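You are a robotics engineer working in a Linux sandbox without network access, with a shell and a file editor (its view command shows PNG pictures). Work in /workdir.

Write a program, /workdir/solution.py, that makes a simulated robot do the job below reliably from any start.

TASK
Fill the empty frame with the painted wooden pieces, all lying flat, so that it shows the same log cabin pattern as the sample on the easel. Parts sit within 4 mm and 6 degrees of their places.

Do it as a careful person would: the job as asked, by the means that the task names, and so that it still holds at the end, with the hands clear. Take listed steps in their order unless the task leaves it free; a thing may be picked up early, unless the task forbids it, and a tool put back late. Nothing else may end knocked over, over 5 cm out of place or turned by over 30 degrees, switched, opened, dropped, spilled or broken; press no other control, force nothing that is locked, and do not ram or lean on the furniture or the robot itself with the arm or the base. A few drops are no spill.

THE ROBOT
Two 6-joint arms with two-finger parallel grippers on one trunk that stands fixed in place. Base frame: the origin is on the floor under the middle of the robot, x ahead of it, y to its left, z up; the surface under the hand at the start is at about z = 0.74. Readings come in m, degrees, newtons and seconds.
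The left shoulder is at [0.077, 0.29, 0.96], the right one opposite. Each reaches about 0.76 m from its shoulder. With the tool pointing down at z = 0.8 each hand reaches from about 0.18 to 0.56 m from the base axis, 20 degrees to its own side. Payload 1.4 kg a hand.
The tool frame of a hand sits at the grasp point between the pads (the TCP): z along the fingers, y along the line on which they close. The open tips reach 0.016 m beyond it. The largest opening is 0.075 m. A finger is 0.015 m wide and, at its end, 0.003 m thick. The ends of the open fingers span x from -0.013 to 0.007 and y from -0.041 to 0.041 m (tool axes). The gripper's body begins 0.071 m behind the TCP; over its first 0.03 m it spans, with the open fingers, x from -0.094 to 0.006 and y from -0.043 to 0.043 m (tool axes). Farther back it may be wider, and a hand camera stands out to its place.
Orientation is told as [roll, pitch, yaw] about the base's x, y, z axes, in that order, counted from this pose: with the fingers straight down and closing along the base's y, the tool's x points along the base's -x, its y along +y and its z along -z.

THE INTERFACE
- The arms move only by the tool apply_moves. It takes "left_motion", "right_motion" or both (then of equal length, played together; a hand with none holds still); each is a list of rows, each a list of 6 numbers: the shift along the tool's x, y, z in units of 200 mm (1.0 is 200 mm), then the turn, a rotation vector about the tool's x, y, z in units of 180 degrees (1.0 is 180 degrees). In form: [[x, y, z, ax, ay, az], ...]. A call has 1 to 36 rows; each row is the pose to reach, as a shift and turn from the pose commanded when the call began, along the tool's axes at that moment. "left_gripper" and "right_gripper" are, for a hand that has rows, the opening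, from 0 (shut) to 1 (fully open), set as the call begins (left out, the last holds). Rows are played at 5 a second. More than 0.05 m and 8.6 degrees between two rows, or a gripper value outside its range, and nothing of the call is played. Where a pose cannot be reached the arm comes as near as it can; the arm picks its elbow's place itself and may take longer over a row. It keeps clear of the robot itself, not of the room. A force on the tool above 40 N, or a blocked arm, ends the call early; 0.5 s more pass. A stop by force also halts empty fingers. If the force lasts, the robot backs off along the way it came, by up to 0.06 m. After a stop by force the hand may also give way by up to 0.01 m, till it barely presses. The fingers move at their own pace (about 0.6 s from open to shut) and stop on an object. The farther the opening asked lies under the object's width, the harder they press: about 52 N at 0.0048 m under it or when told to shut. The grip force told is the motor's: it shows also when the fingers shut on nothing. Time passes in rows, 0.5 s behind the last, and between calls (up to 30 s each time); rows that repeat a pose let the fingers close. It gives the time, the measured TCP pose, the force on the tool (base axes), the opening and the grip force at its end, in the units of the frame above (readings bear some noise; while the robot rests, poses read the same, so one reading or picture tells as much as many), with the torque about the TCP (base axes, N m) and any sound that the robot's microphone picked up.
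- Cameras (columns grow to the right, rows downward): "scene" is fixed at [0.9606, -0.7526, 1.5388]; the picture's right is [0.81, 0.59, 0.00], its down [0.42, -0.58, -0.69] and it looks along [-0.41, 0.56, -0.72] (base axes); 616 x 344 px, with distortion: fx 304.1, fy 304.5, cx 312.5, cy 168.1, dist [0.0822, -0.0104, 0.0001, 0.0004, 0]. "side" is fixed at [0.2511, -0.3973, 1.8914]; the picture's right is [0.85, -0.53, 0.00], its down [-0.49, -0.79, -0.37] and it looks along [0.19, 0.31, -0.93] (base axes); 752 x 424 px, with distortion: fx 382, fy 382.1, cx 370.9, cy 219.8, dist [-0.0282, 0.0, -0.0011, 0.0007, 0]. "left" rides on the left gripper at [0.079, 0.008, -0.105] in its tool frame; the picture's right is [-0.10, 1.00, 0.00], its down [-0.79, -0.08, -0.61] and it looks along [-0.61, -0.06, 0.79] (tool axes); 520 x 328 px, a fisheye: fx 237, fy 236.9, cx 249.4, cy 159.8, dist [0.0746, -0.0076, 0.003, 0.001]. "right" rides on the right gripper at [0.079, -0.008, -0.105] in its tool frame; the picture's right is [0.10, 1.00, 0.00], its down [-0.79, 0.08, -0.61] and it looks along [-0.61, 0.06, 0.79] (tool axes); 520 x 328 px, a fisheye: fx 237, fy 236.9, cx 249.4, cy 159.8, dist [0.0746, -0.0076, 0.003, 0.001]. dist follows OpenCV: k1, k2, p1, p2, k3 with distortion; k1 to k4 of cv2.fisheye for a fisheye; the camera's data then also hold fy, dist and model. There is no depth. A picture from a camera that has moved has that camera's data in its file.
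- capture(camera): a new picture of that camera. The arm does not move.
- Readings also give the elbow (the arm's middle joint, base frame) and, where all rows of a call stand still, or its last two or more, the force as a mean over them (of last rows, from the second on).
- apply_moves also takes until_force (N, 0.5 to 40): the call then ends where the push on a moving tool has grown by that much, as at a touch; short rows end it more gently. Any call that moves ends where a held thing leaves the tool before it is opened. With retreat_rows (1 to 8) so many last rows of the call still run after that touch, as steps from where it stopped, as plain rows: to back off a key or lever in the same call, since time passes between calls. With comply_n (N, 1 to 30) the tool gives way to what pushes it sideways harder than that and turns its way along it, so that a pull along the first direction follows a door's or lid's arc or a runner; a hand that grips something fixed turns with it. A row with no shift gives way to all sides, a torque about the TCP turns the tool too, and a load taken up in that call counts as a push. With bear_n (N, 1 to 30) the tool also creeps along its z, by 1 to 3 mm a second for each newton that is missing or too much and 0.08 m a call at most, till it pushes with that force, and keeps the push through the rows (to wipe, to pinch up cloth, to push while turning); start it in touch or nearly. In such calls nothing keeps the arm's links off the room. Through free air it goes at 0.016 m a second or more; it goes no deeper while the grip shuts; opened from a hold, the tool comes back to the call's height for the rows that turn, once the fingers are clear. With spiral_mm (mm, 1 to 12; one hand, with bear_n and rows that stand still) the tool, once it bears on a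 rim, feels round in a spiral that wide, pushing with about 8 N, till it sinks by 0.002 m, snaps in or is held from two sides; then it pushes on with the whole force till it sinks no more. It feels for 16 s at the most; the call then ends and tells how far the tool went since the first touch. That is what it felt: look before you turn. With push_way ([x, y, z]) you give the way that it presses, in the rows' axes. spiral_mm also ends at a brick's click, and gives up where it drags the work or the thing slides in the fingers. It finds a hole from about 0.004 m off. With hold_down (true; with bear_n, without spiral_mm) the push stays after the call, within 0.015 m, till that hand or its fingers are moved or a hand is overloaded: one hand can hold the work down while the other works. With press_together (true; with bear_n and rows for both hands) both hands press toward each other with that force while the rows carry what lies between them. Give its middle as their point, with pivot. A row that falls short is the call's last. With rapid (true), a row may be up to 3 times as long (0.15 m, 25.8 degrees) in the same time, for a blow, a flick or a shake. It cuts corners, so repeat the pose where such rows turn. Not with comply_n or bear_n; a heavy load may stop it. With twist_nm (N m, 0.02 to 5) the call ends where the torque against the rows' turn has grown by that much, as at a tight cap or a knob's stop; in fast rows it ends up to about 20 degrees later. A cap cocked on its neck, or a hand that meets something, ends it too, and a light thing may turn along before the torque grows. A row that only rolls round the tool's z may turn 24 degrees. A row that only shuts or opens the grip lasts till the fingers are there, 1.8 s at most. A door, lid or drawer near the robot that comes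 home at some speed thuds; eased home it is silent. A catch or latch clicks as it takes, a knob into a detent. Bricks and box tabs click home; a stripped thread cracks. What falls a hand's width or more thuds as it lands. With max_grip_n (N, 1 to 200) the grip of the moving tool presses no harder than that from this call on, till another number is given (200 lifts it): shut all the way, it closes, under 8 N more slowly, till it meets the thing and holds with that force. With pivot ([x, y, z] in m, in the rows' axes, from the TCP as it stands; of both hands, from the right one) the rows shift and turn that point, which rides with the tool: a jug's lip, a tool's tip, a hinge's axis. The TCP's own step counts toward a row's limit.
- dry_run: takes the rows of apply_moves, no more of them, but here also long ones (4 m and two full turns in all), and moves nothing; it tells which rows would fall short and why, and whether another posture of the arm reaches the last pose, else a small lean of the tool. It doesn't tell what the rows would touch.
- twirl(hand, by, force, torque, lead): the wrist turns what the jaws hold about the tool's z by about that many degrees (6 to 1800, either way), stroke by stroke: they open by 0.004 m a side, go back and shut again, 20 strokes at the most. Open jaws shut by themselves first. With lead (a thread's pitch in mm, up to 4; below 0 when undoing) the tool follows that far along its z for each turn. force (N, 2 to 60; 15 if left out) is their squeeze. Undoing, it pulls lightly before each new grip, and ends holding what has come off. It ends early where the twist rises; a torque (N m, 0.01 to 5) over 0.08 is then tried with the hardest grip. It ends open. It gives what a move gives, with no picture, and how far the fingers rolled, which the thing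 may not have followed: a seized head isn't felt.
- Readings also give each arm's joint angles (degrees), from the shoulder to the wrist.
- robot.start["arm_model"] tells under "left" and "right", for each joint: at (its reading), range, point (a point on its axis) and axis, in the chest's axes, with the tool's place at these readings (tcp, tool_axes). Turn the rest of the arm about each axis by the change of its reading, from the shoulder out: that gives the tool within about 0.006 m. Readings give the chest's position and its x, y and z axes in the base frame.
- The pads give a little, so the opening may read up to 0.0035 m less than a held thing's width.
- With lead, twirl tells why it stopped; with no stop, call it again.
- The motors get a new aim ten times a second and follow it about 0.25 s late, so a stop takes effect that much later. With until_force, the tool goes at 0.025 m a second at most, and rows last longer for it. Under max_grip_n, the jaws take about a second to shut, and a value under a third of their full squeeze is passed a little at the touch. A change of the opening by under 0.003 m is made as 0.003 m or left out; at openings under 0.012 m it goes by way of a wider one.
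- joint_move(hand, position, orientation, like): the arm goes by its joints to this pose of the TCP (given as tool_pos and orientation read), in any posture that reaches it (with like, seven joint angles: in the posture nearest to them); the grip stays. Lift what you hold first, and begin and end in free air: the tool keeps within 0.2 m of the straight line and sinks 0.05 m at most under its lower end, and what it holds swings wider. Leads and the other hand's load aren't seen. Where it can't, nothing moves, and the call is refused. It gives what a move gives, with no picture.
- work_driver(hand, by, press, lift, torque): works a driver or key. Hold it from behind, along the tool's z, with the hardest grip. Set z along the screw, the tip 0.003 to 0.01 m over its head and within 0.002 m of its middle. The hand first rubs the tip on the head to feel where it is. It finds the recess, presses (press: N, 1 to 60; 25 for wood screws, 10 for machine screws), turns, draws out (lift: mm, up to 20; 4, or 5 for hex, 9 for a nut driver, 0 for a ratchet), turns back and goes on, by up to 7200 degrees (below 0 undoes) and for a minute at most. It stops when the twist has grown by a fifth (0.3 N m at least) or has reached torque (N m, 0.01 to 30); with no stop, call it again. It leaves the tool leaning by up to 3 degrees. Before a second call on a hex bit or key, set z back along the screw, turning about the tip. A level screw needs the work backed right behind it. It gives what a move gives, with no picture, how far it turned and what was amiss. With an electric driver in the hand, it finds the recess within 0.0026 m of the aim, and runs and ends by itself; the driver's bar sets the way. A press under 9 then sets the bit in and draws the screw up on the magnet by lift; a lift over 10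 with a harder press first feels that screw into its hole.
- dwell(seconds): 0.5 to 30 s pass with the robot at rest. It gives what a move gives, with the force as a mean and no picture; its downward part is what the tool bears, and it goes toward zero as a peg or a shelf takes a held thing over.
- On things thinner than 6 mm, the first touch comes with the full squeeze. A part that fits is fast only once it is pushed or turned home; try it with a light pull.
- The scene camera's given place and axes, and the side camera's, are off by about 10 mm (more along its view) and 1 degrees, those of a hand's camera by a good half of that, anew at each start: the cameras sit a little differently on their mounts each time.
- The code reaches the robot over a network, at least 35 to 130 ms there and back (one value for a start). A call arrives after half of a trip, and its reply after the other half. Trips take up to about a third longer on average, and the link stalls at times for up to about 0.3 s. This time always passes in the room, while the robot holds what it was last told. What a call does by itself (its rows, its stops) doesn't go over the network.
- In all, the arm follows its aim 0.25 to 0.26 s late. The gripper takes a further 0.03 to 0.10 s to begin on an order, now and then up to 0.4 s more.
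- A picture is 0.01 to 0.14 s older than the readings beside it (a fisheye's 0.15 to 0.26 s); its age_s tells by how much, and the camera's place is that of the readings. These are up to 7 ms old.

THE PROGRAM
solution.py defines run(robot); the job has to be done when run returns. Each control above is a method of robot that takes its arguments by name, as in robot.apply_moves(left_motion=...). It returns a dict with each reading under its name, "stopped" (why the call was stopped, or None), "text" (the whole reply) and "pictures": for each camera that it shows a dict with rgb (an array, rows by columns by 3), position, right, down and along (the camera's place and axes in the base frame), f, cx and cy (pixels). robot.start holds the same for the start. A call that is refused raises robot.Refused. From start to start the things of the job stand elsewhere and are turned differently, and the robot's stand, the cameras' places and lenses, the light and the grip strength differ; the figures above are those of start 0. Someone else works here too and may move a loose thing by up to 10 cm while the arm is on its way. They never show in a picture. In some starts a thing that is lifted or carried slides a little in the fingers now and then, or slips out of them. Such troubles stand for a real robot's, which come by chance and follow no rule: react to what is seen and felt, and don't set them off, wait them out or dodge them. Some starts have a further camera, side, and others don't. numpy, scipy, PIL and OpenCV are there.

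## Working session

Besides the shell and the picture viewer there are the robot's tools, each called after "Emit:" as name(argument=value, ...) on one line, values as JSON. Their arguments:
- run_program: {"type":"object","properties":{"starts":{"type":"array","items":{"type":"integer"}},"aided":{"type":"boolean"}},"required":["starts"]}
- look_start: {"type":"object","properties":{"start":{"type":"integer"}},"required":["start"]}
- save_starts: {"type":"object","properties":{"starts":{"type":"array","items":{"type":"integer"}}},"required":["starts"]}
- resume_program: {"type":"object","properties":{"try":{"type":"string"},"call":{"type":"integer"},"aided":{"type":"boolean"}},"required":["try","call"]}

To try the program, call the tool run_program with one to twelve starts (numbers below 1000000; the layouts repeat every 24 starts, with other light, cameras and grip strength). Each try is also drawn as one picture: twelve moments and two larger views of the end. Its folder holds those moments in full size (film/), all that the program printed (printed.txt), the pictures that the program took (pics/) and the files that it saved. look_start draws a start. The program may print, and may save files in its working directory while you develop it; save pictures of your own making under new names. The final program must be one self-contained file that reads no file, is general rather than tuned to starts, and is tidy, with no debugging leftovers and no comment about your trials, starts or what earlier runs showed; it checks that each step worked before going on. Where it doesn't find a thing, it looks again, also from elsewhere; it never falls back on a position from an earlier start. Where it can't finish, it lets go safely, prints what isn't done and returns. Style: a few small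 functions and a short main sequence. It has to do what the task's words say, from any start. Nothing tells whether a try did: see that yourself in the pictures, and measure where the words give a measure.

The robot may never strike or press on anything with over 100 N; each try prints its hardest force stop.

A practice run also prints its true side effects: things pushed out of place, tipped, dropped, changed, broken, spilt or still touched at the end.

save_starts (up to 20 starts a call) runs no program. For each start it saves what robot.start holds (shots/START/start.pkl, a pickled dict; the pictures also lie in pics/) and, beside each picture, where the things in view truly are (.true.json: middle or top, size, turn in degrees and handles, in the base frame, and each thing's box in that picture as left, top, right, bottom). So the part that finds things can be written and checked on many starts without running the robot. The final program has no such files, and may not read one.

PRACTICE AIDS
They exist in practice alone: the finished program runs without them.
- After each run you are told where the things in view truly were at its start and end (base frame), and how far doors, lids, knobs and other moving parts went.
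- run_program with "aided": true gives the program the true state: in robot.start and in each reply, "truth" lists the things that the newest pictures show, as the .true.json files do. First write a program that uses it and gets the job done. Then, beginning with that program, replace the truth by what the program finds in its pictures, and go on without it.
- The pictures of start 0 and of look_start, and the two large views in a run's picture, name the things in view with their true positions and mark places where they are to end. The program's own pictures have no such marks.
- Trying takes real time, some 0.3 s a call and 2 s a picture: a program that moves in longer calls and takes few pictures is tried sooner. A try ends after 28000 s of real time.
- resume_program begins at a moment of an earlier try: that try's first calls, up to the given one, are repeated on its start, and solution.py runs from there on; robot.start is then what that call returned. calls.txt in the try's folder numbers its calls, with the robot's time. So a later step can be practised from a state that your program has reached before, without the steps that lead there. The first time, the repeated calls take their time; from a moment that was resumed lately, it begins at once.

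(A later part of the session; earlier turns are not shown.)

```bash
cd /workdir && cat src/g_plan.py
```

```text
# ---------------------------------------------------------------- planning

SLACK = FRAME_IN - 5 * STRIP
DEPTH, STANDOFF = 9 * MM, 5 * MM
SHORTS = np.arange(0, 140, 10) * MM


def room(world, poses, opening, without=(), held=None):
    """How far the hand, and what it holds, stays from the table and the things at each pose."""
    points = np.r_[body_points(), finger_points(opening)]
    if held is not None:
        points = np.r_[points, carried(world.local(held), outline(held)) @ DOWN]
    spots, margins = carried(poses, points), 4 * MM * (np.arange(len(points)) < len(body_points()))
    above = (spots[..., 2] - margins).min(-1) - TABLE
    return np.minimum(world.clearance(spots, margins, world.boxes([*without, held])), above)


def room_above(world, pose, opening, without=()):
    """The least room on the way down to a pose."""
    return room(world, shifted(pose, np.array([[0], [0.025], [0.05], [0.08]]) * Z), opening, without).min()


def spread(world, pose):
    """The widest opening that the fingers have room for at a pose."""
    return next((opening for opening in (WIDEST, 0.05) if room(world, pose, opening) > 8 * MM), 0.028)


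def strain(arm, poses):
    """Cost of working at these poses: it grows near the joints' limits and past failures, and is infinite beyond the limits."""
    q = arm.joints(*poses)
    leeway = np.minimum(arm.leeway(q), arm.leeway(arm.joints(*shifted(poses, 0.015 * Z))))
    cost = np.maximum(1 - leeway / (20 * DEG), 0) ** 2 + 2.5 * arm.stretch(q) ** 2
    cost = cost + sum(2 * np.exp(-(norm(q - failure) / (15 * DEG)) ** 2) for failure in arm.failures)
    return np.where(leeway > 0, cost, np.inf)


def lowest(R, opening):
    """Height of the fingertips' lowest corner over the TCP."""
    return (R[..., 2, :] @ finger_sections(0.0)[:, 0].reshape(-1, 3).T).min(-1) - abs(R[..., 2, 1]) * opening / 2


def grip_cost(piece, grip):
    """A grip should be upright and central, with the piece's end in the camera's sight."""
    R, p = grip
    tips, back = p + 0.012 * R[..., 2], -R[..., 0] * [1, 1, 0]
    unseen = (tips * back).sum(-1) / norm(back) + piece.half[0] > 0.074
    return (norm(tips[..., :2]) / 0.08) ** 2 + (R[..., 2, 0] / np.sin(27 * DEG)) ** 2 + 0.5 * unseen


def grasps(piece, deep=False):
    """Ways to pinch a piece, by its upper half or deep and leaning: the tool's poses in its axes, the openings and the costs."""
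    length, width = piece.half[:2]
    if deep:
        choices = np.linspace(-1, 1, 7) * (length - 7 * MM), np.arange(-20, 51, 10) * DEG, np.array([-22, -12, 0, 12, 22]) * DEG
    else:
        choices = np.arange(9 * MM - length, length - 8 * MM, 9 * MM), np.arange(-20, 31, 10) * DEG, [0]
    along, tilt, roll = grid(*choices).T
    R, opening = rot(0, roll) @ rot(1, -tilt) @ DOWN, (2 * width + 10 * MM) / np.cos(roll)
    tips = 3 * MM - STRIP / 2 if deep else STRIP / 2 - DEPTH
    p = np.c_[along - 0.012 * R[:, 0, 2], -0.016 * R[:, 1, 2], tips - lowest(R, opening)]
    cost = grip_cost(piece, (R, p)) + abs(roll) / (5 * DEG)
    return (R, p), opening, np.where(opening * abs(np.sin(roll)) < 11.5 * MM, cost, np.inf)


def slot_pose(piece):
    """A piece's place in the frame's axes, packed tight into the far left corner."""
    return rot(2, piece.slot[1] * np.pi / 2), np.r_[piece.slot[0] + SLACK, FLOOR + STRIP / 2]


def placings(world, arm, piece, grips):
    """For each grip the cost of the best way to lay the piece, its flip and how far short of its place."""
    R, p = slot_pose(piece)
    shorts = SHORTS[(SHORTS == 0) | (p[0] - slot_half(piece)[0] - SHORTS > 0.02 - FRAME_IN)]
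    flip, short = grid(range(len(piece.flips)), shorts).T
    spots = R @ piece.flips[flip.astype(int)], p + 0.014 * Z - short[:, None] * X
    poses = chain(world.pose(world.frame), spots, (grips[0][:, None], grips[1][:, None]))
    cost = strain(arm, poses) + 3 * (short > 0) + short / 0.03
    fine = np.isfinite(cost)
    cost[fine] += np.where(world.clearance(carried(pick_of(poses, fine), body_points()), boxes=world.easel) < 6 * MM, np.inf, 0)
    best = cost.argmin(1)
    return cost.min(1), piece.flips[flip[best].astype(int)], short[best]


def laying_costs(world, piece):
    """For each arm and grasp the cost of laying the piece; infinite where it is much worse than need be."""
    grips, _, cost = grasps(piece)
    costs = np.array([cost + placings(world, arm, piece, grips)[0] for arm in world.arms])
    return np.where(costs < costs.min() + 1.8, costs, np.inf)


def plan_pick(world, piece):
    """The best arm, grip and opening: straight for the frame if possible, else for a first move."""
    pose, onward = world.pose(piece), laying_costs(world, piece)
    for deep in (False, True):
        grips, opening, cost = grasps(piece, deep)
        options = []
        for arm, laying in zip(world.arms, onward):
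            for flip in piece.flips:
                turned = chain((flip, np.zeros(3)), grips)
                total = strain(arm, chain(pose, turned)) + (cost if deep else np.minimum(laying, cost / 4 + onward.min() + 2))
                options += [(total[n], arm, pick_of(turned, n), opening[n]) for n in np.flatnonzero(np.isfinite(total))]
        least, best = np.inf, None
        for total, arm, grip, width in sorted(options, key=lambda option: option[0]):
            if total < least:
                gap = room_above(world, chain(pose, grip), width, [piece])
                total += max(0.006 - gap, 0) / 0.003
                if gap > 1 * MM and total < least:
                    least, best = total, (arm, grip, width)
        if best:
            return best
    return None


def plan_rest(world, arm, piece, grip):
    """A free spot to put the piece down on, from where it can be taken to the frame."""
    x, y, yaw = grid(np.arange(0.24, 0.62, 0.03), np.arange(-0.6, 0.61, 0.03), np.arange(0, 360, 30) * DEG).T
    spots = rot(2, yaw), np.c_[x, y, np.full(len(x), TABLE + STRIP / 2)]
    cost = strain(arm, chain(spots, grip)) + norm(spots[1][:, :2] - [0.36, 0])
    cost[table_margin(world, spots[1]) < piece.half[0] + 0.03] = np.inf
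    spots, cost = pick_of(spots, np.isfinite(cost)), cost[np.isfinite(cost)]
    axis = spots[1][:, None] + np.linspace(-1, 1, 9)[:, None] * piece.half[0] * spots[0][:, None, :, 0]
    gap = world.clearance(axis, piece.half[1], world.boxes([piece]))
    cost += np.where(gap > 0.012, np.maximum(0.035 - gap, 0) / 0.01, np.inf)
    spots, cost = pick_of(spots, np.isfinite(cost)), cost[np.isfinite(cost)]
    grips, onward = grasps(piece)[0], np.full(len(cost), 20.0)
    for other, laying in zip(world.arms, laying_costs(world, piece)):
        for n in np.argsort(laying)[:8]:
            for flip in piece.flips:
                onward = np.minimum(onward, laying[n] + strain(other, chain(spots, (flip, np.zeros(3)), pick_of(grips, n))))
    for n in np.argsort(cost + onward)[:50]:
        if room_above(world, shifted(chain(pick_of(spots, n), grip), 8 * MM * Z), 0.045, [piece]) > 4 * MM:
            return pick_of(spots, n)
    return None


def leaning(arm, spot, lean, yaw):
    """Tool axes that are turned by the yaw, then leant to reach out toward the spot."""
    bearing = np.arctan2(*(spot - arm.base)[1::-1])
    return rot(2, bearing) @ rot(1, -lean) @ rot(2, yaw - bearing) @ DOWN


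def plan_push(world, piece, spot, way, distance):
    """An arm, a pose of its shut fingers (in the piece's axes) just short of a spot on the piece's side, and their stroke."""
    points, bottom = finger_points(0.0), world.pose(piece)[1][2] - STRIP / 2
    lean, turn, height = grid(np.array([0, 12, 24, 34, 44, 52, 60]) * DEG, np.arange(0, 360, 45) * DEG, np.array([5, 9, 13.5]) * MM).T
    options = []
    for arm in world.arms:
        R = leaning(arm, spot, lean, np.arctan2(way[1], way[0]) + turn)
        fingers = points @ R.transpose(0, 2, 1)
        rise = height - lowest(R, 0.0)
        ahead = np.where(fingers[..., 2] + rise[:, None] < STRIP + 1 * MM, fingers @ way, -1)
        front = ahead > ahead.max(1, keepdims=True) - 1 * MM
        p = spot - (fingers * front[..., None]).sum(1) / front.sum(1, keepdims=True)
        p[:, 2] = bottom + rise
        start, end = (R, p - STANDOFF * way), (R, p + distance * way)
        cost = strain(arm, start) + strain(arm, end) + lean / (40 * DEG) + height / 0.02 + 0.6 * abs(np.sin(2 * turn))
        for n in np.flatnonzero(np.isfinite(cost)):
            gap = min(room_above(world, pick_of(start, n), 0.0), room_above(world, pick_of(end, n), 0.0, [piece]))
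            if gap > 1.5 * MM:
                options.append((cost[n] + max(0.004 - gap, 0) / 0.002, arm, pick_of(start, n)))
    if not options:
        return None
    _, arm, start = min(options, key=lambda option: option[0])
    return arm, chain(invert(world.pose(piece)), start), (STANDOFF + distance) * way


def shoves(piece):
    """Pushes on a piece's sides, in its axes: spot, way, distance and the pose that friction lets the piece end in."""
    length, width = piece.half[:2]
    sides = [(along * (length - 7 * MM) * X + side * width * Y, -side * Y) for along, side in grid(np.linspace(-1, 1, 5), [-1, 1])]
    sides += [(side * length * X, -side * X) for side in (-1, 1)]
    spot, way = np.array([(spot, rot(2, skew) @ way) for spot, way in sides for skew in (-0.4, 0, 0.4)]).transpose(1, 0, 2)
    turn, stages = np.zeros(len(spot)), []
    for distance in np.arange(1, 7) * 0.01:
        lever = apply(rot(2, turn), spot)
        turn = turn + 0.01 * np.cross(lever, way)[:, 2] / (norm(lever) ** 2 + (0.8 * length) ** 2)
        stages.append((spot, way, np.full(len(spot), distance), turn))
    spot, way, distance, turn = (np.concatenate(column) for column in zip(*stages[1::2]))
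    return spot, way, distance, (rot(2, turn), spot + distance[:, None] * way - apply(rot(2, turn), spot))


def plan_shove(world, piece):
    """A push that brings a piece that cannot be pinched nearer, or into the open, and its outcome."""
    pose, (spot, way, distance, outcome) = world.pose(piece), shoves(piece)
    ends, (grips, _, grip_costs) = chain(pose, outcome), grasps(piece, deep=True)
    pinch = [(strain(arm, chain(pick_of(ends, np.s_[:, None]), (flip, np.zeros(3)), grips)) + grip_costs).min(1)
             for arm in world.arms for flip in piece.flips]
    away = np.min([norm((ends[1] - arm.base)[:, :2]) for arm in world.arms], axis=0)
    rims = carried(ends, outline(piece) + 4 * MM * Z)
    fixed = world.boxes([other for other in world.pieces if other.parent is None or other is piece])
    cost = np.minimum(np.min(pinch, axis=0), 10) / 2 + np.maximum(away - 0.5, 0) / 0.015 + 10 * (outcome[0][:, 0, 0] < 0.8)
    cost += np.maximum(0.015 - world.clearance(rims, boxes=world.boxes([piece])), 0) / 0.004
    cost += 20 * (world.clearance(rims, boxes=fixed) < 0) + 20 * (table_margin(world, rims).min(1) < 0.01)
    for n in np.argsort(cost)[:60]:
        plan = plan_push(world, piece, carried(pose, spot)[n], pose[0] @ way[n], distance[n])
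        if plan:
            return *plan, pick_of(outcome, n)
    return None


def gaps_of(world, piece):
    """How far each end of a piece is from its place, and the piece's axes, both in the frame's axes."""
    (R, p), (turn, place) = chain(invert(world.pose(world.frame)), world.pose(piece)), slot_pose(piece)
    R = max((R @ flip for flip in piece.flips), key=lambda R: R[:, 0] @ turn[:, 0])
    return place - p + np.outer([-1, 1], (turn - R)[:, 0]) * piece.half[0], R


def plan_nudge(world, piece, extra):
    """A push that brings a piece in the frame toward its place, or down from what it rests on, and its outcome."""
    gaps, R = gaps_of(world, piece)
    along, across = piece.slot[1], 1 - piece.slot[1]
    downhill = R[:2, 2] * slot_half(piece)
    needs = np.maximum(gaps[:, :2], 0) if piece.play is LYING else gaps[:, :2] + downhill * (abs(downhill) > 1.5 * MM)
    lengthwise, sign = needs[:, along].mean(), np.sign(max(needs[:, across], key=abs))
    sideways = np.maximum(sign * needs[:, across], 0)
    if sideways.max() > min(abs(lengthwise), 3 * MM + 0.1 * abs(lengthwise)):
        share = 0.6 * np.clip(np.diff(sideways)[0] / (0.25 * sideways.sum() + 2 * MM), -1, 1)
        axis, need = across, np.interp(share, [-1, 1], sideways)
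        offset = share * piece.half[0] * R[:, 0] - sign * piece.half[1] * R[:, 1] * np.sign(R[across, 1])
    else:
        axis, need, sign = along, abs(lengthwise), 1 if lengthwise >= 0 else -1
        offset = -sign * piece.half[0] * R[:, 0]
    turn, pose = world.pose(world.frame)[0], world.pose(piece)
    way, distance = sign * turn[:, axis], min(need + extra, 0.04)
    plan = plan_push(world, piece, pose[1] + turn @ offset, way, distance)
    return plan and (*plan, (np.eye(3), min(need, distance) * way @ pose[0]))


def plan_view(world, spot, distance):
    """An arm and a pose from which its camera looks steeply at a spot, and otherwise than the last time."""
    yaw, tilt, extra = grid(np.arange(0, 360, 20) * DEG, np.arange(-45, 31, 15) * DEG, [0, 0.06, 0.14]).T
    R = rot(2, yaw) @ rot(1, -tilt) @ DOWN
    sight, last = R @ [-0.4, 0, 0.917], (spot - world.eye) / norm(spot - world.eye)
    options = []
    for arm in world.arms:
        poses = R, spot - (distance + extra)[:, None] * sight - R @ arm.given_mount[1]
        cost = strain(arm, poses) + 4 * (1 + sight[:, 2]) + extra / 0.1 + 4 * np.maximum(0.55 - norm(sight - last), 0)
        cost += 0.3 * abs(arm.joints(*poses) - arm.q).max(1) + 5 * (room(world, poses, WIDEST) < 0.02)
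        options.append((cost.min(), arm, pick_of(poses, cost.argmin())))
    cost, *best = min(options, key=lambda option: option[0])
    return best if np.isfinite(cost) else None
```

```bash
cd /workdir && cat src/h_act.py
```

```text
# ---------------------------------------------------------------- looking and moving about

def held_by(world, arm):
    return next((piece for piece in world.pieces if piece.parent is arm), None)


def snapshot(world, arm):
    """A picture that is taken once the arm has stopped swaying."""
    for _ in range(3):
        time.sleep(0.3 + 2 * arm.stretch(arm.q))
        view = View(world.robot.capture(camera=arm.side)["pictures"][arm.side], arm)
        sway, arm.q = norm(forward(view.q)[1] - forward(arm.q)[1]), view.q
        if sway < 2 * MM:
            break
    return view


def look(world, arm, piece=None):
    """Take in a picture, another if it misses the frame; a wanted piece that is not where it should show is sought in all of it."""
    held = held_by(world, arm)
    if held:
        world.stir(held, 0.3 * HELD)
    state, cov = world.state.copy(), world.cov
    for _ in range(2):
        world.state[:], world.cov, view = state, cov.copy(), snapshot(world, arm)
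        world.absorb(view, piece or held)
        if world.frame.seen or world.frame.shown < 45:
            break
    if piece and piece.seen:
        world.check_length(view, piece)
    elif piece:
        if piece.shown > 4:
            world.lose(piece)
        if not piece.known:
            discover(world, view, piece)
    return view


def swing(world, arm, goal):
    """Go through free air to these joint angles, by a detour if something is in the way; an empty hand opens."""
    options, held = [], held_by(world, arm)
    opening = arm.opening if held else min(spread(world, arm.tool(q)) for q in (arm.q, goal))
    for rise, pull in ((0, 0), (0.04, 0.03), (0.08, 0.1), (0.14, 0.18)):
        stops = [arm.q, goal]
        for q in (arm.q, goal) if rise else ():
            R, p = arm.tool(q)
            outward = (p - arm.base) * [1, 1, 0]
            stops.insert(-1, arm.joints(R, p + rise * Z - min(pull, norm(outward) - 0.25) * outward / norm(outward)))
        path = np.concatenate([np.linspace(first, second, 14) for first, second in zip(stops, stops[1:])])
        gaps = room(world, arm.tool(path), opening, held=held)
        options.append((min(gaps.min() - min(gaps[0], gaps[-1], 0.02), -3 * MM), -rise, stops))
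    return arm.play([*max(options, key=lambda option: option[:2])[2][1:], goal], None if held else opening)


def park(world, arm):
    if not arm.parked:
        swing(world, arm, arm.station(*PARKED))
    arm.parked = True


def travel(world, arm, goal):
    """Bring one arm to these joint angles, with the other standing aside; tells whether it got there."""
    park(world, world.arms[arm is world.arms[0]])
    if arm.parked:
        arm.jump(arm.station(*PARKED))
    arm.parked = False
    return swing(world, arm, goal)


def hover(world, arm, pose):
    """Go above a pose, high enough for the camera to look down on what lies there."""
    height = max(0.055, TABLE + 0.13 - chain(pose, arm.given_mount)[1][2])
    return travel(world, arm, arm.joints(*shifted(pose, height * Z)))


def come_clear(world, arm):
    arm.rise(0.03, spread(world, shifted(arm.tool(), 0.03 * Z)))


def inspect(world, spot, distance, piece=None):
    """Look at a spot from a new side; gives the picture, if there was a way to."""
    plan = plan_view(world, spot, distance)
    if plan and travel(world, plan[0], plan[0].joints(*plan[1])):
        return look(world, plan[0], piece)
    return None


def find(world, piece):
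    """Seek a lost piece where it was last, then all over the table."""
    last = np.r_[world.pose(piece if piece.play is not None else world.frame)[1][:2], TABLE]
    spots = grid(np.arange(0.15, 0.8, 0.2), np.arange(-0.8, 0.9, 0.2), [TABLE])
    spots = sorted(spots[table_margin(world, spots) > 0], key=lambda spot: norm(spot - last))
    for spot, distance in [(last, 0.2), (last, 0.28), (last, 0.24)] + [(spot, 0.28) for spot in spots]:
        if not piece.known:
            inspect(world, spot, distance, piece)
    return piece.known


def find_frame_again(world):
    """Seek the frame round its last place until a picture bears it out."""
    views = []
    for distance in (0.24, 0.32, 0.3, 0.34, 0.28, 0.32):
        view = inspect(world, world.pose(world.frame)[1], distance)
        if view and world.frame.seen and world.frame.fit > 0.68:
            return True
        if view:
            view.labels = world.labels_without(view, [])
            views.append(view)
        if len(views) > 1:
            find_frame(world, paint_map(views, TABLE + FRAME_HEIGHT), world.state[world.frame.index[5]])
    return False


def survey(robot):
    """Look over the table with both hands, from other sides again if the sample or the frame is not found."""
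    for aside in (0, 12, -12):
        world, views = World(robot), []
        for arm in world.arms:
            arm.jump(arm.station(*PARKED))
        for arm in world.arms:
            for bearing, *station in STATIONS:
                arm.jump(arm.station(bearing + aside, *station))
                views.append(snapshot(world, arm))
            arm.jump(arm.station(*PARKED))
        if make_map(world, views):
            return world
    return None


# ---------------------------------------------------------------- handling the pieces

def holds(arm, piece):
    return abs(arm.opening - 2 * piece.half[1]) < 8 * MM


def carrying(world, arm, piece):
    """Whether the piece is still in the fingers; if not, the hand comes clear and it counts as lost."""
    if piece.parent is arm and holds(arm, piece):
        return True
    world.lose(piece)
    come_clear(world, arm)
    return False


def approach(world, arm, piece, pose, opening):
    """Come down to a pose that is given in the piece's axes; tells whether the piece stayed and the hand got there."""
    planned = world.pose(piece)
    arrived = hover(world, arm, chain(planned, pose))
    for height in (0.018, 0.0):
        if arrived:
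            world.stir(piece, 0.4 * piece.play)
            look(world, arm, piece)
            if norm(carried(world.pose(piece), SIGNS * piece.half) - carried(planned, SIGNS * piece.half)).max() > 0.012:
                arm.rise(0.005 if height else 0.04)
                return False
            goal = shifted(chain(world.pose(piece), pose), height * Z)
            arrived = piece.known and (arm.glide(goal, opening, free=True) if height else arm.reach(goal, opening))
    if not arrived:
        arm.fail(chain(planned, pose))
        arm.rise(0.04)
    return arrived


def pick(world, piece, arm, grip, opening):
    """Pinch the piece and lift it; tells whether it is in the hand."""
    if not approach(world, arm, piece, grip, opening):
        return False
    arm.grip(0.0)
    if holds(arm, piece):
        R, p = chain(invert(world.origin(arm)), world.pose(piece))
        roll, pitch, yaw = angles_of(R)
        lean = [0, pitch] if abs(wrap(yaw, np.pi)) < 1 else [roll, 0]
        squared = euler(np.r_[lean, yaw - wrap(yaw, np.pi / 2)]), p * [1, 0, 1]
        world.put(piece, chain(world.origin(arm), squared), HELD, arm)
        if arm.rise(0.05):
            look(world, arm)
    else:
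        arm.fail(arm.tool())
    return carrying(world, arm, piece)


def grip_on(world, piece):
    """The tool's pose in the axes of the piece that it holds."""
    return chain(invert(world.local(piece)), (DOWN, np.zeros(3)))


def review(world, arm, piece, expected, parent):
    """Come clear of a piece that was just moved, and see where it has got to."""
    world.put(piece, expected, LOOSE, parent)
    come_clear(world, arm)
    look(world, arm, piece)
    if not piece.seen:
        inspect(world, expected[1], 0.2, piece)
    if piece.parent is None:
        world.flatten(piece)


def let_go(world, arm, piece, landing, parent=None):
    arm.grip(2 * piece.half[1] + 9 * MM)
    arm.rise(0.018)
    review(world, arm, piece, landing, parent)


def rest(world, arm, piece, spot):
    """Put the piece down on the table for another grasp."""
    hover(world, arm, chain(spot, grip_on(world, piece)))
    if carrying(world, arm, piece):
        look(world, arm)
        pose = chain(spot, grip_on(world, piece))
        arm.glide(shifted(pose, max(2 * MM, TABLE + 2 * MM - pose[1][2] - lowest(pose[0], 0.03)) * Z))
        let_go(world, arm, piece, spot)


def jostle(world):
    world.stir(world.frame, 0.5 * LYING * [1, 1, 0, 0, 0, 0.5])
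    for piece in world.seated():
        world.stir(piece, 0.2 * LYING)


def sliding_height(world, piece, spot):
    """The least lift over a spot in the frame at which the fingers, and the piece short of the spot, clear what is there."""
    lifts = np.arange(2.5, 16.1, 0.5) * MM
    tools = chain(world.pose(world.frame), shifted(spot, lifts[:, None] * Z), grip_on(world, piece))
    fingers = [finger_points(2 * piece.half[1] + extra) for extra in (0, 9 * MM)]
    clear = world.clearance(carried(tools, np.concatenate(fingers)), boxes=world.boxes([piece])) > 1 * MM
    walled_in = (spot[1][:2] - slot_half(piece)).min() < 0.01 - FRAME_IN
    return max(lifts[clear].min(initial=lifts[-1]), 11 * MM * walled_in)


def seat(world, arm, piece, flip, short):
    """Lower the piece beside its neighbours, slide it against them and let it drop the last bit."""
    turn, place = slot_pose(piece)
    turn, place, first = turn @ flip, place - short * X, not world.seated()

    def tool_for(gaps, lift, pitch=5 * DEG * first):
        return chain(world.pose(world.frame), (rot(1, pitch) @ turn, place - np.r_[gaps, -lift]), grip_on(world, piece))

    # The first piece dips its far end to feel the walls; one that nothing would stop stays a little short.
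    slide = 9 * MM if first else sliding_height(world, piece, (turn, place))
    over_far_wall = place[0] + slot_half(piece)[0] > FRAME_IN - STRIP / 2 and slide > 5 * MM and not first
    apart = np.array([0 if short else 5, 5]) * MM
    against = np.array([0 if short else 4 if over_far_wall else -2.5, 2 if short > 0.03 else -2.5]) * MM
    arrived = hover(world, arm, tool_for(apart, 0.0))
    for lift, move in ((0.024, arm.glide), (slide, arm.reach)):
        if arrived and carrying(world, arm, piece):
            look(world, arm)
            arrived = world.frame.seen and move(tool_for(apart, lift))
    if piece.parent is arm and carrying(world, arm, piece):
        if not arrived:
            if world.frame.seen:
                arm.fail(tool_for(apart, slide))
            arm.rise(0.04)
            return
        arm.glide(tool_for(against, slide), speed=0.015)
        if first:
            arm.glide(tool_for(against, 3 * MM, 0.0), speed=0.015)
        jostle(world)
        let_go(world, arm, piece, chain(world.pose(world.frame), (turn, place - np.r_[np.maximum(against, 0), 0])), world.frame)


def fetch(world, piece, plan):
    """Take the piece to its place, or to a spot from where that can be done."""
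    arm, start = plan[0], world.pose(piece)
    if not pick(world, piece, *plan):
        return
    for _ in range(2):
        grip = grip_on(world, piece)
        cost, flip, short = (column[0] for column in placings(world, arm, piece, pick_of(grip, None)))
        depth = STRIP / 2 - grip[1][2] - lowest(grip[0], STRIP)
        sound = 4 * MM < depth < 12.5 * MM and abs(grip[0][2, 1]) < 0.1 and -grip[0][2, 2] > np.cos(34 * DEG)
        if not (piece.seen and sound and cost + grip_cost(piece, grip) < laying_costs(world, piece).min() + 2.6):
            break
        seat(world, arm, piece, flip, short)
        if piece.parent is not arm:
            return
        if not world.frame.seen:
            find_frame_again(world)
    rest(world, arm, piece, plan_rest(world, arm, piece, grip_on(world, piece)) or start)


def push(world, piece, plan):
    """Push a piece with the shut fingers; the stroke is shorter if the piece turns out to be farther on."""
    arm, start, stroke, outcome = plan
    way, gaps = stroke / norm(stroke), gaps_of(world, piece)[0]
    if approach(world, arm, piece, start, 0.0):
        gained = (gaps - gaps_of(world, piece)[0]).mean(0) @ (way @ world.pose(world.frame)[0])
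        before, gained = world.pose(piece), min(gained, norm(outcome[1])) * way
        expected = shifted(chain(before, outcome), -gained)
        arm.glide(shifted(chain(before, start), stroke - gained), speed=0.025)
        arm.glide(shifted(arm.tool(), 0.02 * Z - 8 * MM * way))
        if piece.parent:
            jostle(world)
        review(world, arm, piece, expected, piece.parent)
        if norm(world.pose(piece)[1] - before[1]) < 0.25 * norm(expected[1] - before[1]):
            arm.fail(chain(before, start))


# ---------------------------------------------------------------- the job

def pushable(world, piece):
    """Whether a piece lies in the frame so that pushes can bring it home."""
    gaps, R = gaps_of(world, piece)
    return (piece.known and gaps[:, :2].min() > -6 * MM and gaps[:, 1].max() < 0.025 and gaps[:, 2].min() > -0.013
            and R[piece.slot[1], 0] > np.cos(25 * DEG) and abs(slot_pose(piece)[1][0] - gaps[:, 0].mean()) < FRAME_IN)


def examine(world, piece):
    """Look at a piece in the frame from other sides until it is clear whether it lies flat."""
    for round_ in range(3):
        inspect(world, world.pose(piece)[1], 0.19, piece)
        if piece.parent is None or round_ != 1 and world.flatten(piece):
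            return
        if round_ == 0:
            world.state[piece.index[2:5]] = FLOOR + STRIP / 2, 0, 0
            world.put(piece, world.pose(piece), LOOSE, world.frame)


def in_place(world, piece, tolerance):
    gaps = gaps_of(world, piece)[0][:, :2]
    return piece.parent is world.frame and piece.play is LYING and -3 * MM < gaps.min() and gaps.max() < tolerance


def settle(world, piece):
    """Push a piece that is in the frame until it is seen to lie flat in its place; tells whether it does."""
    while pushable(world, piece):
        if piece.parent is None:
            world.put(piece, world.pose(piece), LOOSE, world.frame)
        if gaps_of(world, piece)[0].max() < 0.012:
            examine(world, piece)
        else:
            world.flatten(piece)
        if piece.seen and in_place(world, piece, min(2.2 + 0.3 * piece.nudges, 3.6) * MM):
            return True
        piece.nudges += 1
        if piece.nudges % 8 == 0 or piece.nudges > 24:
            break
        if piece.parent and pushable(world, piece):
            plan = plan_nudge(world, piece, (2 + 0.5 * (piece.nudges % 8)) * MM)
            if not plan:
                break
            push(world, piece, plan)
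    return False


def tidy(world, but):
    """Push back the pieces that have shifted in the frame; from the outside in, which packs those out of reach too."""
    for piece in world.in_order[::-1]:
        if piece is not but and piece.parent is world.frame and not in_place(world, piece, 4.5 * MM):
            settle(world, piece)


def lay(world, piece):
    """Work on one piece until it is seen to lie flat in its place; tells whether it does."""
    for arm in world.arms:
        arm.failures.clear()
    for attempt in range(20):
        tidy(world, piece)
        if not find(world, piece):
            return False
        if settle(world, piece):
            return True
        if not piece.known:
            continue
        if plan := attempt % 5 < 4 and plan_pick(world, piece):
            fetch(world, piece, plan)
        elif abs(gaps_of(world, piece)[0]).max() < 0.02:
            world.put(piece, chain(world.pose(world.frame), slot_pose(piece)), LOOSE, world.frame)
        elif plan := plan_shove(world, piece):
            push(world, piece, plan)
        else:
            inspect(world, world.pose(piece)[1], 0.22, piece)
    return False


def audit(world):
    """Look over the filled frame afresh; gives the pieces that are not seen lying flat in their places."""
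    sightings = dict.fromkeys(world.pieces, 0)
    for piece in world.seated():
        world.put(piece, world.pose(piece), 0.7 * LOOSE, world.frame)
        piece.nudges = 0
    for corner in np.array([[1, 1, 0], [-1, -1, 0], [1, -1, 0], [-1, 1, 0]]):
        if inspect(world, carried(world.pose(world.frame), 0.025 * corner), 0.2):
            sightings = {piece: count + piece.seen for piece, count in sightings.items()}
    return [piece for piece in world.in_order
            if not (sightings[piece] and world.flatten(piece) and in_place(world, piece, 4 * MM))]


def run(robot):
    world = survey(robot)
    if world is None:
        print("Not done: the sample or the frame was not found.")
        return
    to_do = world.in_order
    for piece in to_do:
        find(world, piece)
    for _ in range(3):
        if to_do:
            all(lay(world, piece) for piece in to_do)
            to_do = audit(world)
    for arm in world.arms:
        park(world, arm)
    for piece in to_do:
        print("Not done: the", piece, "is not in its place.")
```

```bash
cd /workdir && cat dev_tail.py; cat ev.sh lg.sh; ls runs | tail -30; N=2 ./ev.sh 028 | cut -c1-1500
```

```text
# ---- development hooks
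import pickle, os, traceback
np.set_printoptions(precision=1, suppress=True, linewidth=200)
os.makedirs("dbg", exist_ok=True)
_N = {"look": 0, "calls": 0}
_LOG = open("log.txt", "w", buffering=1)
def say(*a): print(f"[c{_N['calls']} l{_N['look']}]", *a, file=_LOG)
def _snap(w):
    name = lambda p: None if p is None else "frame" if p is w.frame else p.side
    return dict(state=w.state.copy(), cov=w.cov.astype(np.float32), b=[(name(b.parent), b.known, getattr(b, "play", None)) for b in w.bodies],
                arms=[(a.q.copy(), a.q_seen.copy(), a.opening, a.balance, a.friction.copy(), a.sag.copy(), a.aim) for a in w.arms])
_absorb = World.absorb
def _absorb2(w, view, focus=None):
    if not getattr(w, "live", False): return _absorb(w, view)
    if _N["look"] > 380: raise RuntimeError("too many looks")
    _N["look"] += 1; before = _snap(w); t = time.process_time(); r = _absorb(w, view, focus)
    pickle.dump(dict(before=before, after=_snap(w), side=view.arm.side, q=view.q, opening=view.opening, png=cv2.imencode(".png", view.rgb)[1], lens=(view.focal, view.centre, view.lens),
                     seen=[b.seen for b in w.bodies], fit=[b.fit for b in w.bodies]), open(f"dbg/{_N['look']:03d}.pkl", "wb"))
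    h = held_by(w, view.arm); f = w.state[w.frame.index]
    say("  look", view.arm.side[0], "%.2fs" % (time.process_time() - t), "frame", w.frame.seen * 1, "%.2f" % w.frame.fit, f[:2] / MM, "%.1f" % (f[5] / DEG),
        *(("held", h.seen * 1, "%.2f" % h.fit, w.state[h.index[:3]] / MM, w.state[h.index[3:]] / DEG) if h else ()))
    return r
World.absorb = _absorb2
_check = World.check_length
def _check2(w, view, piece):
    _check(w, view, piece)
    if not piece.seen: say("note swap", piece)
World.check_length = _check2
_make_map = make_map
def make_map(w, views):
    ok = _make_map(w, views); w.live = True
    pickle.dump(dict(sample=w.sample, table=w.table.astype(np.float16), mounts=[a.given_mount for a in w.arms], snap=_snap(w),
                     views=[(v.arm.side, v.q, v.opening, cv2.imencode(".png", v.rgb)[1], (v.focal, v.centre, v.lens)) for v in views]), open("dbg/map.pkl", "wb"))
    say("map: missing", [str(p) for p in w.bodies[1:] if not p.known]); return ok
_glide = Arm.glide
def _glide2(a, pose, *k, **kw):
    p0 = a.tool()[1]; _N["target"] = a.joints(*pose), kw.get("free", False); r = _glide(a, pose, *k, **kw); R, p = a.tool(); _N["target"] = None
    say("    glide", (pose[1] - p0) / MM, "miss", (p - pose[1]) / MM, Rotation.from_matrix(R @ pose[0].T).as_rotvec() / DEG, "dq", np.round((a.q - a.joints(*pose)) / DEG, 2).tolist(), "" if r else "STOPPED")
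    return r
Arm.glide = _glide2
_play = Arm.play; _G = open("glides.pkl", "wb")
def _play2(a, aims, *k):
    q0, a0 = a.q.copy(), a.aim.copy(); r = _play(a, aims, *k); t = _N.get("target")
    pickle.dump((a.side, q0, a0, np.array(aims), a.q.copy(), t, a.opening, r), _G); _G.flush(); return r
Arm.play = _play2
def _trace(name):
    f = globals()[name]
    def g(w, *a, **k):
        if name == "find" and a[0].known: return True
        ps = [x for x in a if isinstance(x, Body)]; ar = [x.side for x in a if isinstance(x, Arm)]
        say(name, *ar, *map(str, ps), *(["tilt %.0f roll %.0f along %.0f" % (np.arcsin(a[2][0][0, 2]) / DEG, np.arcsin(a[2][0][1, 2]) / DEG, a[2][1][0] / MM)] if name == "pick" else ["short %.0f" % (a[3] / MM)] if name == "seat" else [a[1][0].side, "in" if a[0].parent else "out", "lean %.0f" % (np.arccos(-a[1][1][0][2, 2]) / DEG), w.pose(w.frame)[0].T @ a[1][2] / MM] if name == "push" else []))
        r = f(w, *a, **k)
        say(" ->", name, [str(x) for x in r] if name == "audit" else bool(r) if name == "inspect" else r, *(("gaps", (gaps_of(w, ps[0])[0] / MM).ravel(), "roll %.1f fit %.2f" % (w.state[ps[0].index[3]] / DEG, ps[0].fit)) if ps and ps[0].parent is w.frame else ()))
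        return r
    globals()[name] = g
for _n in TRACE if "TRACE" in globals() else ("pick", "rest", "seat", "push", "lay", "find", "inspect", "examine", "audit", "find_frame_again"):
    if _n in globals(): _trace(_n)
class _Counted:
    def __init__(s, r): s._r = r
    def __getattr__(s, n):
        f = getattr(s._r, n)
        if n in ("start", "Refused"): return f
        def g(**k):
            _N["calls"] += 1; r = f(**k); _N["t"] = r.get("time_s", _N.get("t"))
            if r.get("stopped"): say("STOP", r["stopped"])
            odd = {x: r[x] for x in r if not x.startswith(("left_", "right_", "chest", "time_s")) and x not in ("stopped", "text", "pictures", "taken") and "joints allow" not in x}
            if odd: say("    odd", odd)
            if n == "apply_moves" and any(x.endswith("gripper") and k[x] == 0 for x in k): say("    shut", [r[h + "_gripper_width"] for h in ("left", "right")])
            return r
        return g
_run = run
def run(robot):
    try: _run(_Counted(robot))
    except Exception: say(traceback.format_exc()); print(traceback.format_exc()[-600:])
    say("end t", _N.get("t"), "cpu %.0f" % time.process_time())
#!/bin/bash
# compact event log
python3 - "$@" <<'P'
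import sys,re,glob
def short(t):
    v=[float(x) for x in re.findall(r'-?\d+\.\d*',t[t.index('gaps'):])]
    if max(v[0],v[1],v[3],v[4])<2.2 and min(v[0],v[1],v[3],v[4])>-2 and max(-v[2],-v[5])<4: return '.'
    return '[%.0f,%.0f;%.0f,%.0f'%(v[0],v[3],v[1],v[4])+(' z%.0f,%.0f r%.0f'%(-v[2],-v[5],v[6]) if max(-v[2],-v[5])>=4 else '')+']'+('f%.1f'%v[7] if v[7]<.5 else '')
runs=[r[14:] for a in sys.argv[1:] for r in sorted(glob.glob('/workdir/runs/'+a+('' if '_' in a else '_*')))]
for run in runs:
    out=[]; cur=''; ex=False
    for l in open(f'/workdir/runs/{run}/log.txt'):
        m=re.match(r'\[c(\d+) l(\d+)\] (.*)',l)
        if not m: continue
        t=m[3].replace(' piece of ','').replace(' mm',''); t=re.sub(r'\s+',' ',t) if not t.startswith('  ') else t
        if t.startswith('lay'): out.append(cur); cur=f'l{m[2]} {t[4:]}:'
        elif t.startswith('pick'): a=t.split(); cur+=f' P{a[1][0]}({a[4]},{a[6]},{a[8]})'.replace('-0,','0,')
        elif t.startswith(' -> pick'): cur+='' if 'True' in t else f'!{m[2]}'
        elif t.startswith('rest'): cur+=' R'
        elif t.startswith('seat'): cur+=' S'+(t.split()[-1] if t.split()[-1]!='0' else '')
        elif t.startswith('push'): a=t.split(); v=[float(x) for x in re.findall(r'-?\d+\.\d*',t[t.index('['):])]; cur+=f' {"n" if a[3]=="in" else "shove"}{a[2][0]}{a[5]}'+('x%+.0f'%v[0] if abs(v[0])>abs(v[1]) else 'y%+.0f'%v[1])
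        elif t.startswith('examine'): ex=True; last=cur[cur.rfind('['):] if cur.endswith(']') else '.'
        elif t.startswith(' -> examine'): ex=False; s=short(t) if 'gaps' in t else '?'; cur+='' if s==last else '>'+s
        elif t.startswith('find_frame'): cur+=f' FRAME@{m[2]}'
        elif t.startswith('find'): cur+=f' find@{m[2]}'
        elif t.startswith('audit'): out.append(cur); cur='audit'
        elif t.startswith(' -> audit'): cur+=t[9:]
        elif t.startswith((' -> seat',' -> push')): cur+=short(t) if 'gaps' in t else '?'
        elif t.startswith(' -> lay'): cur+='' if 'True' in t else ' FAIL'
        elif t.startswith(('STOP','end','Trace','note')) or t.startswith('map') and '[]' not in t: cur+=' {'+t[:90]+'}'
    easy=r'l\d+ \w+: P.\([^)]*\)( R P.\([^)]*\))? S\d*(\.|\[[^]z]*\](>\.|>\[[^]z]*\])?( n.\d+[xy]\+\d+(\.|\[[^]z]*\])(>\.|>\[[^]z]*\])?){0,%d}(?<=\.))'%int(__import__('os').environ.get('N',1))
    print(run,' | '.join(re.sub(r'^(l\d+ \w\w\w)[a-z]*',r'\1',x)[:420] for x in [*out,cur] if x and not re.fullmatch(easy,x)))
P
#!/bin/bash
awk -F'[l\\]]' -v a=$2 -v b=$3 '{ if ($2>=a && $2<=b) print }' /workdir/runs/$1/log.txt | grep -v odd | sed 's/ piece of //; s/  */ /g' | cut -c1-${4:-170}
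024_start1
025_start1
026_start0
026_start1
026_start15
026_start21
026_start4
026_start6
027_start0
027_start1
027_start10
027_start11
027_start12
027_start14
027_start15
027_start23
027_start7
027_start8
028_start11
028_start16
028_start17
028_start19
028_start22
028_start26
028_start27
028_start29
028_start33
028_start37
028_start42
028_start44
028_start11 l7 cre144: Pl(20,0,-4) S70[72,71;4,5 z6,0 r1] nl22x+45[32,38;4,4] nl24x+45[3,1;4,4]>[3,-0;5,5] nr44y+14[2,-2;1,1]>[3,-1;1,1] nl34x+12. | l28 pur144: Pl(-10,0,11)!29 find@29 Pl(-20,0,22) S. | l42 pin108: Pr(20,0,-31) R Pl(-20,0,22) S50[49,49;3,3] nl24x+45[-0,30;-2,2] nl24x+33? | l60 blu108: Pl(-20,0,49) S.>[2,2;-0,0] nl0x+10. | l71 yel72: Pl(-10,0,20) S40[40,40;6,6] nl24x+45[-0,16;2,3] nl24x+22? | l115 whi54: shovel52x-64? Pl(-10,-22,22) R Pl(-20,0,13) S. | l151 pin126: Pr(30,0,-42) S[2,2;4,4]>[4,4;4,4] nl24y+11[4,4;1,1]>[4,4;2,2] nr24x+12[-1,-1;0,4 z-2,8 r-1]>[2,2;2,2] | l175 cre162: Pr(50,0,-83) R Pl(-20,0,40) S[7,7;2,2]>[6,6;2,2] nl12x+13.>[0,0;2,2] | l192 tea162: Pr(30,0,-42) S[1,-1;-2,-2 z-2,7 r-1]>. | audit [] {end t 1191.8 cpu 87}
028_start16 l7 cre144: Pl(-20,0,4) S80[81,81;3,3] nl24x+45[47,41;4,4] nl34x+45[12,8;5,5] nl34x+20[-0,-1;6,6]>[-0,-0;6,6] nr34y+15[-0,-1;5,5]>[-0,-0;5,5] nr44y+15. | l90 whi36: Pr(50,-8,-20) R Pl(-20,0,13) R Pl(-20,0,13) S20[18,18;-0,-0] nl24x+25[-1,3;1,1]>[1,6;-0,0] nl24x+13. | audit [] {end t 1209.0 cpu 79}
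028_start17 l7 cre144: Pl(-20,0,4) S40[43,42;3,3] nl24x+45[6,5;4,4] nr34x+14[0,2;4,4]>[-0,2;4,4] nr24y+13[-2,3;0,1]>[-1,3;0,0] | l32 pin108: Pr(20,0,-49) S.>[10,9;0,0] nl24x+17?>[11,11;-0,-0] nl24x+19[11,11;-1,-1] nl24x+20[11,12;-0,-0] nr44x+20[6,11;5,6]>[11,11;-0,-0] nr44x+20[8,9;2,2]>[10,9;2,2] nr44x+20?>[10,10;-1,-1] nr34x+20[-2,-3;-0,-0 z4,3 r2]>[-7,-7;-0,-0] nl0x+20[13,13;-0,-1]f0.4 nl0x+21. | l117 whi54: Pl(-20,0,22) R Pr(20,0,-13) S.>[-1,-1;1,2] nr12y+9. | l154 pin126: FAIL | audit ['pink126', 'purple126', 'cream162', 'teal162'] | l178 pin126: find@179 Pr(-10,-12,2) R Pr(10,0,-20) S. | l212 cre162: Pl(-30,0,42) S[5,5;2,2]>[6,6;2,2] nr0x+14[3,3;2,2]>[4,4;2,2] nr0x+12[2,2;2,3]>[3,3;2,2] nr0x+11[1,1;2,2]>[2,2;2,2] | audit [] {end t 2059.8 cpu 1053}
028_start19 l27 pur144: Pr(20,0,-13) S[2,2;3,2]>[1,1;3,2] nr12y+10[1,1;2,2]>[0,0;3,1] nr12y+10.>[0,0;2,1] | l163 tea162: Pr(-20,0,67) S[2,-0;1,1 z8,9 r0]>[2,1;2,2 z8,-0 r-1] nr3y+14[4,2;0,0 z4,-0 r-3]>. | audit [] {end t 1038.1 cpu 78}
028_start22 l9 cre144: Pl(0,0,0) R Pr(30,0,-51)!15 Pr(30,0,-51)!16 Pr(30,0,-51) S. | l100 yel90: Pr(10,0,-29) S[1,1;3,1]>[2,3;4,2] nr0y+11[2,2;0,1]>[2,2;0,2] | l111 blu90: shovel44y+48? Pl(-10,-22,27) S. | l136 cre162: Pr(0,0,9) S[4,4;0,1]>[4,4;0,0] nr0x+11[2,2;0,1]>[3,3;1,1] nr0x+11.>[2,2;1,1] | audit [] {end t 928.4 cpu 70}
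028_start26 l7 cre144: Pl(-20,0,4) S50[50,51;3,3] nl24x+45[16,10;4,5] nr34x+22[0,3;5,5]>[-0,3;4,4] nr34y+13[1,3;1,1]>[-0,3;-0,-0] nl24x+12. | l28 pur144: Pr(20,-11,-26)!30 Pr(20,-11,-47)!31 Pr(10,-12,-2)!33 Pr(20,-11,-26)!34 shover24x-60? Pr(30,0,-69) R Pl(-10,0,2) S. | l156 cre162: Pr(-10,0,47) S[5,5;-1,1]>[6,6;-0,2] nr0x+13.>[2,2;0,2] | audit [] {end t 995.9 cpu 68}
028_start27 l0 tea180: Pl(0,0,27)!1 find@1 Pl(-20,0,-23) S. | l118 cre162: Pr(0,0,9) S[5,5;-0,1]>[6,6;-0,1] nr0x+13.>[3,3;1,1] nr0x+11.>[2,2;1,1] | l133 tea162: Pr(-20,-11,53) R Pr(0,0,-9) S[-1,-0;1,1 z4,-0 r-8]>. | audit [] {end t 804.9 cpu 62}
028_start29 l7 cre144: Pl(10,0,-2) S[1,-0;-1,-1 z2,5 r-1]>. | l27 pin108: Pr(50,-8,-56) R Pl(0,0,9) S[-0,-0;3,3 z3,4 r1]>[-1,-1;4,4] nl12y+12. | l106 gre54: Pl(10,0,-2) S.>[2,2;0,0] | l141 cre162: Pl(-40,0,82) R Pr(0,0,9) S[4,5;1,3 z-1,7 r21]>? find@154 nr25y+26[3,3;1,3 z1,5 r-18]>[4,4;2,3 z7,7 r-19] nr19y+14[3,3;0,2 z2,5 r-19]>[5,5;1,1 z6,4 r-19] nr19y+13[6,7;4,2 z15,2 r5] Pr(10,0,-65)!171 find@171>[5,5;1,2] nl0x+15[1,1;-0,2]>[3,3;0,2] | audit [] {end t 1018.0 cpu 84}
028_start33 l0 tea180: Pl(-40,-17,91)!2 find@2 Pl(-10,-12,57) R Pl(0,0,-72) S? S? R Pl(10,0,-38) S? S. | l26 cre144: Pl(30,0,-42) S90[90,91;2,2] nr24x+45[50,58;2,2] nr34x+45[15,17;1,1] nr34x+26. | l49 pin108: Pr(30,0,-6) S80[78,78;2,2] nr24x+45[44,42;1,1] nr34x+45[3,15;-0,1] nl34x+21. | l65 blu108: shover52x-64? shover52x-64? shover44x-62? Pr(0,-22,16) R shovel0x+20? Pl(20,0,-13) S. | l103 gre72: Pl(-20,0,22) S.>[-1,-1;1,2] | audit [] {end t 1307.9 cpu 79}
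028_start37 l0 tea180: Pl(-10,0,47) S[2,2;-0,1 z4,2 r1]>. | l7 cre144: Pr(-20,0,49) S50[50,49;4,4] nr24x+45[16,17;2,2] nr24x+25[1,4;2,2]>[2,4;2,2] nr24x+12. | l24 pur144: Pr(-10,0,47) {STOP stopped in row 5 (right hand): the held thing left the tool; the commanded pose is no}!26 find@26 Pr(-10,0,47) S. | l55 gre72: Pl(-30,0,24) S? R Pr(10,0,-29) S. | l80 red36: Pl(0,0,0) R Pr(0,10,-0)!87 Pr(10,0,-11) S. | l146 pur126: shovel60x-62? Pl(30,-19,-62) R Pr(0,0,-0) S[4,3;-0,-0] nr0x+11. | l166 cre162: Pr(-30,0,69) S[4,4;1,2]>[6,6;1,2] nr0x+14[3,3;1,2]>[5,5;2,2] nr0x+13[2,2;1,2]>[3,3;2,2] nr0x+12[1,1;2,2]>. | l185 tea162: Pr(-20,0,49) S[2,1;-0,0 z-5,6 r-8]>[3,2;0,0 z6,5 r-18] nr17x+13[0,0;0,0 z4,6 r-13]>[0,-0;2,2 z6,3 r-12] nr12x+10[1,1;2,2 z2,5 r-10]>. | audit [] {end t 1195.7 cpu 97}
028_start42 l52 gre72: Pl(-20,0,31)!54 find@54 Pr(0,0,-18) S. | l62 whi36: shover60x-47? shover52x-49? Pr(-20,-21,15) S[4,4;0,0]>[4,4;-0,-0] nr0x+12. | l110 yel90: Pr(0,0,0) S[2,2;4,3] nr0y+11.>[2,2;1,2] | l146 cre162: Pr(0,0,9) S[4,4;-0,0]>[4,4;0,0] nr0x+12[3,3;-0,1]>[4,4;0,1] nr0x+12.>[3,3;0,1] nr0x+12.>[2,2;1,1] | audit [] {end t 969.1 cpu 76}
028_start44 l0 tea180: Pl(-30,0,33) S[-1,-0;0,-1 z0,9 r-2]>[0,0;2,0 z-0,8 r1] Pl(-30,0,24) S. | l16 cre144: Pr(20,0,-49) S130[126,128;5,5] nr24x+45[90,96;2,2] nr24x+45[54,57;1,1] nr34x+45[14,22;-1,-0] nr44x+28[-2,2;1,1]>. | l42 pin108: Pr(-10,0,20) S100[100,100;1,1] nr24x+45[67,58;2,3 z-11,4 r2] nr20x+45[78,54;-0,2] nr24x+45[27,43;1,2] nr34x+45[11,-3;0,1]>[12,-1;2,3] nr24x+19[0,-3;2,2]>[-1,-2;3,3] | l70 yel72: Pl(0,0,0) R Pr(-10,0,29) S80[76,75;3,3] nr24x+45? nr24x+45? nr34x+19[-3,2;2,3]>[-1,-1;2,2] | l103 whi36: Pr(40,0,-19) R Pr(-10,0,11) S70[70,69;4,4] nr24x+45[34,29;2,3] nr24x+44[1,-1;7,7] nr24y+16. | l199 cre162: Pr(-20,0,22) S[4,4;1,3]>[5,5;2,3] nr12x+13?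 find@208>[5,5;2,2] nr12x+13. | audit [] {end t 1264.9 cpu 90}
```

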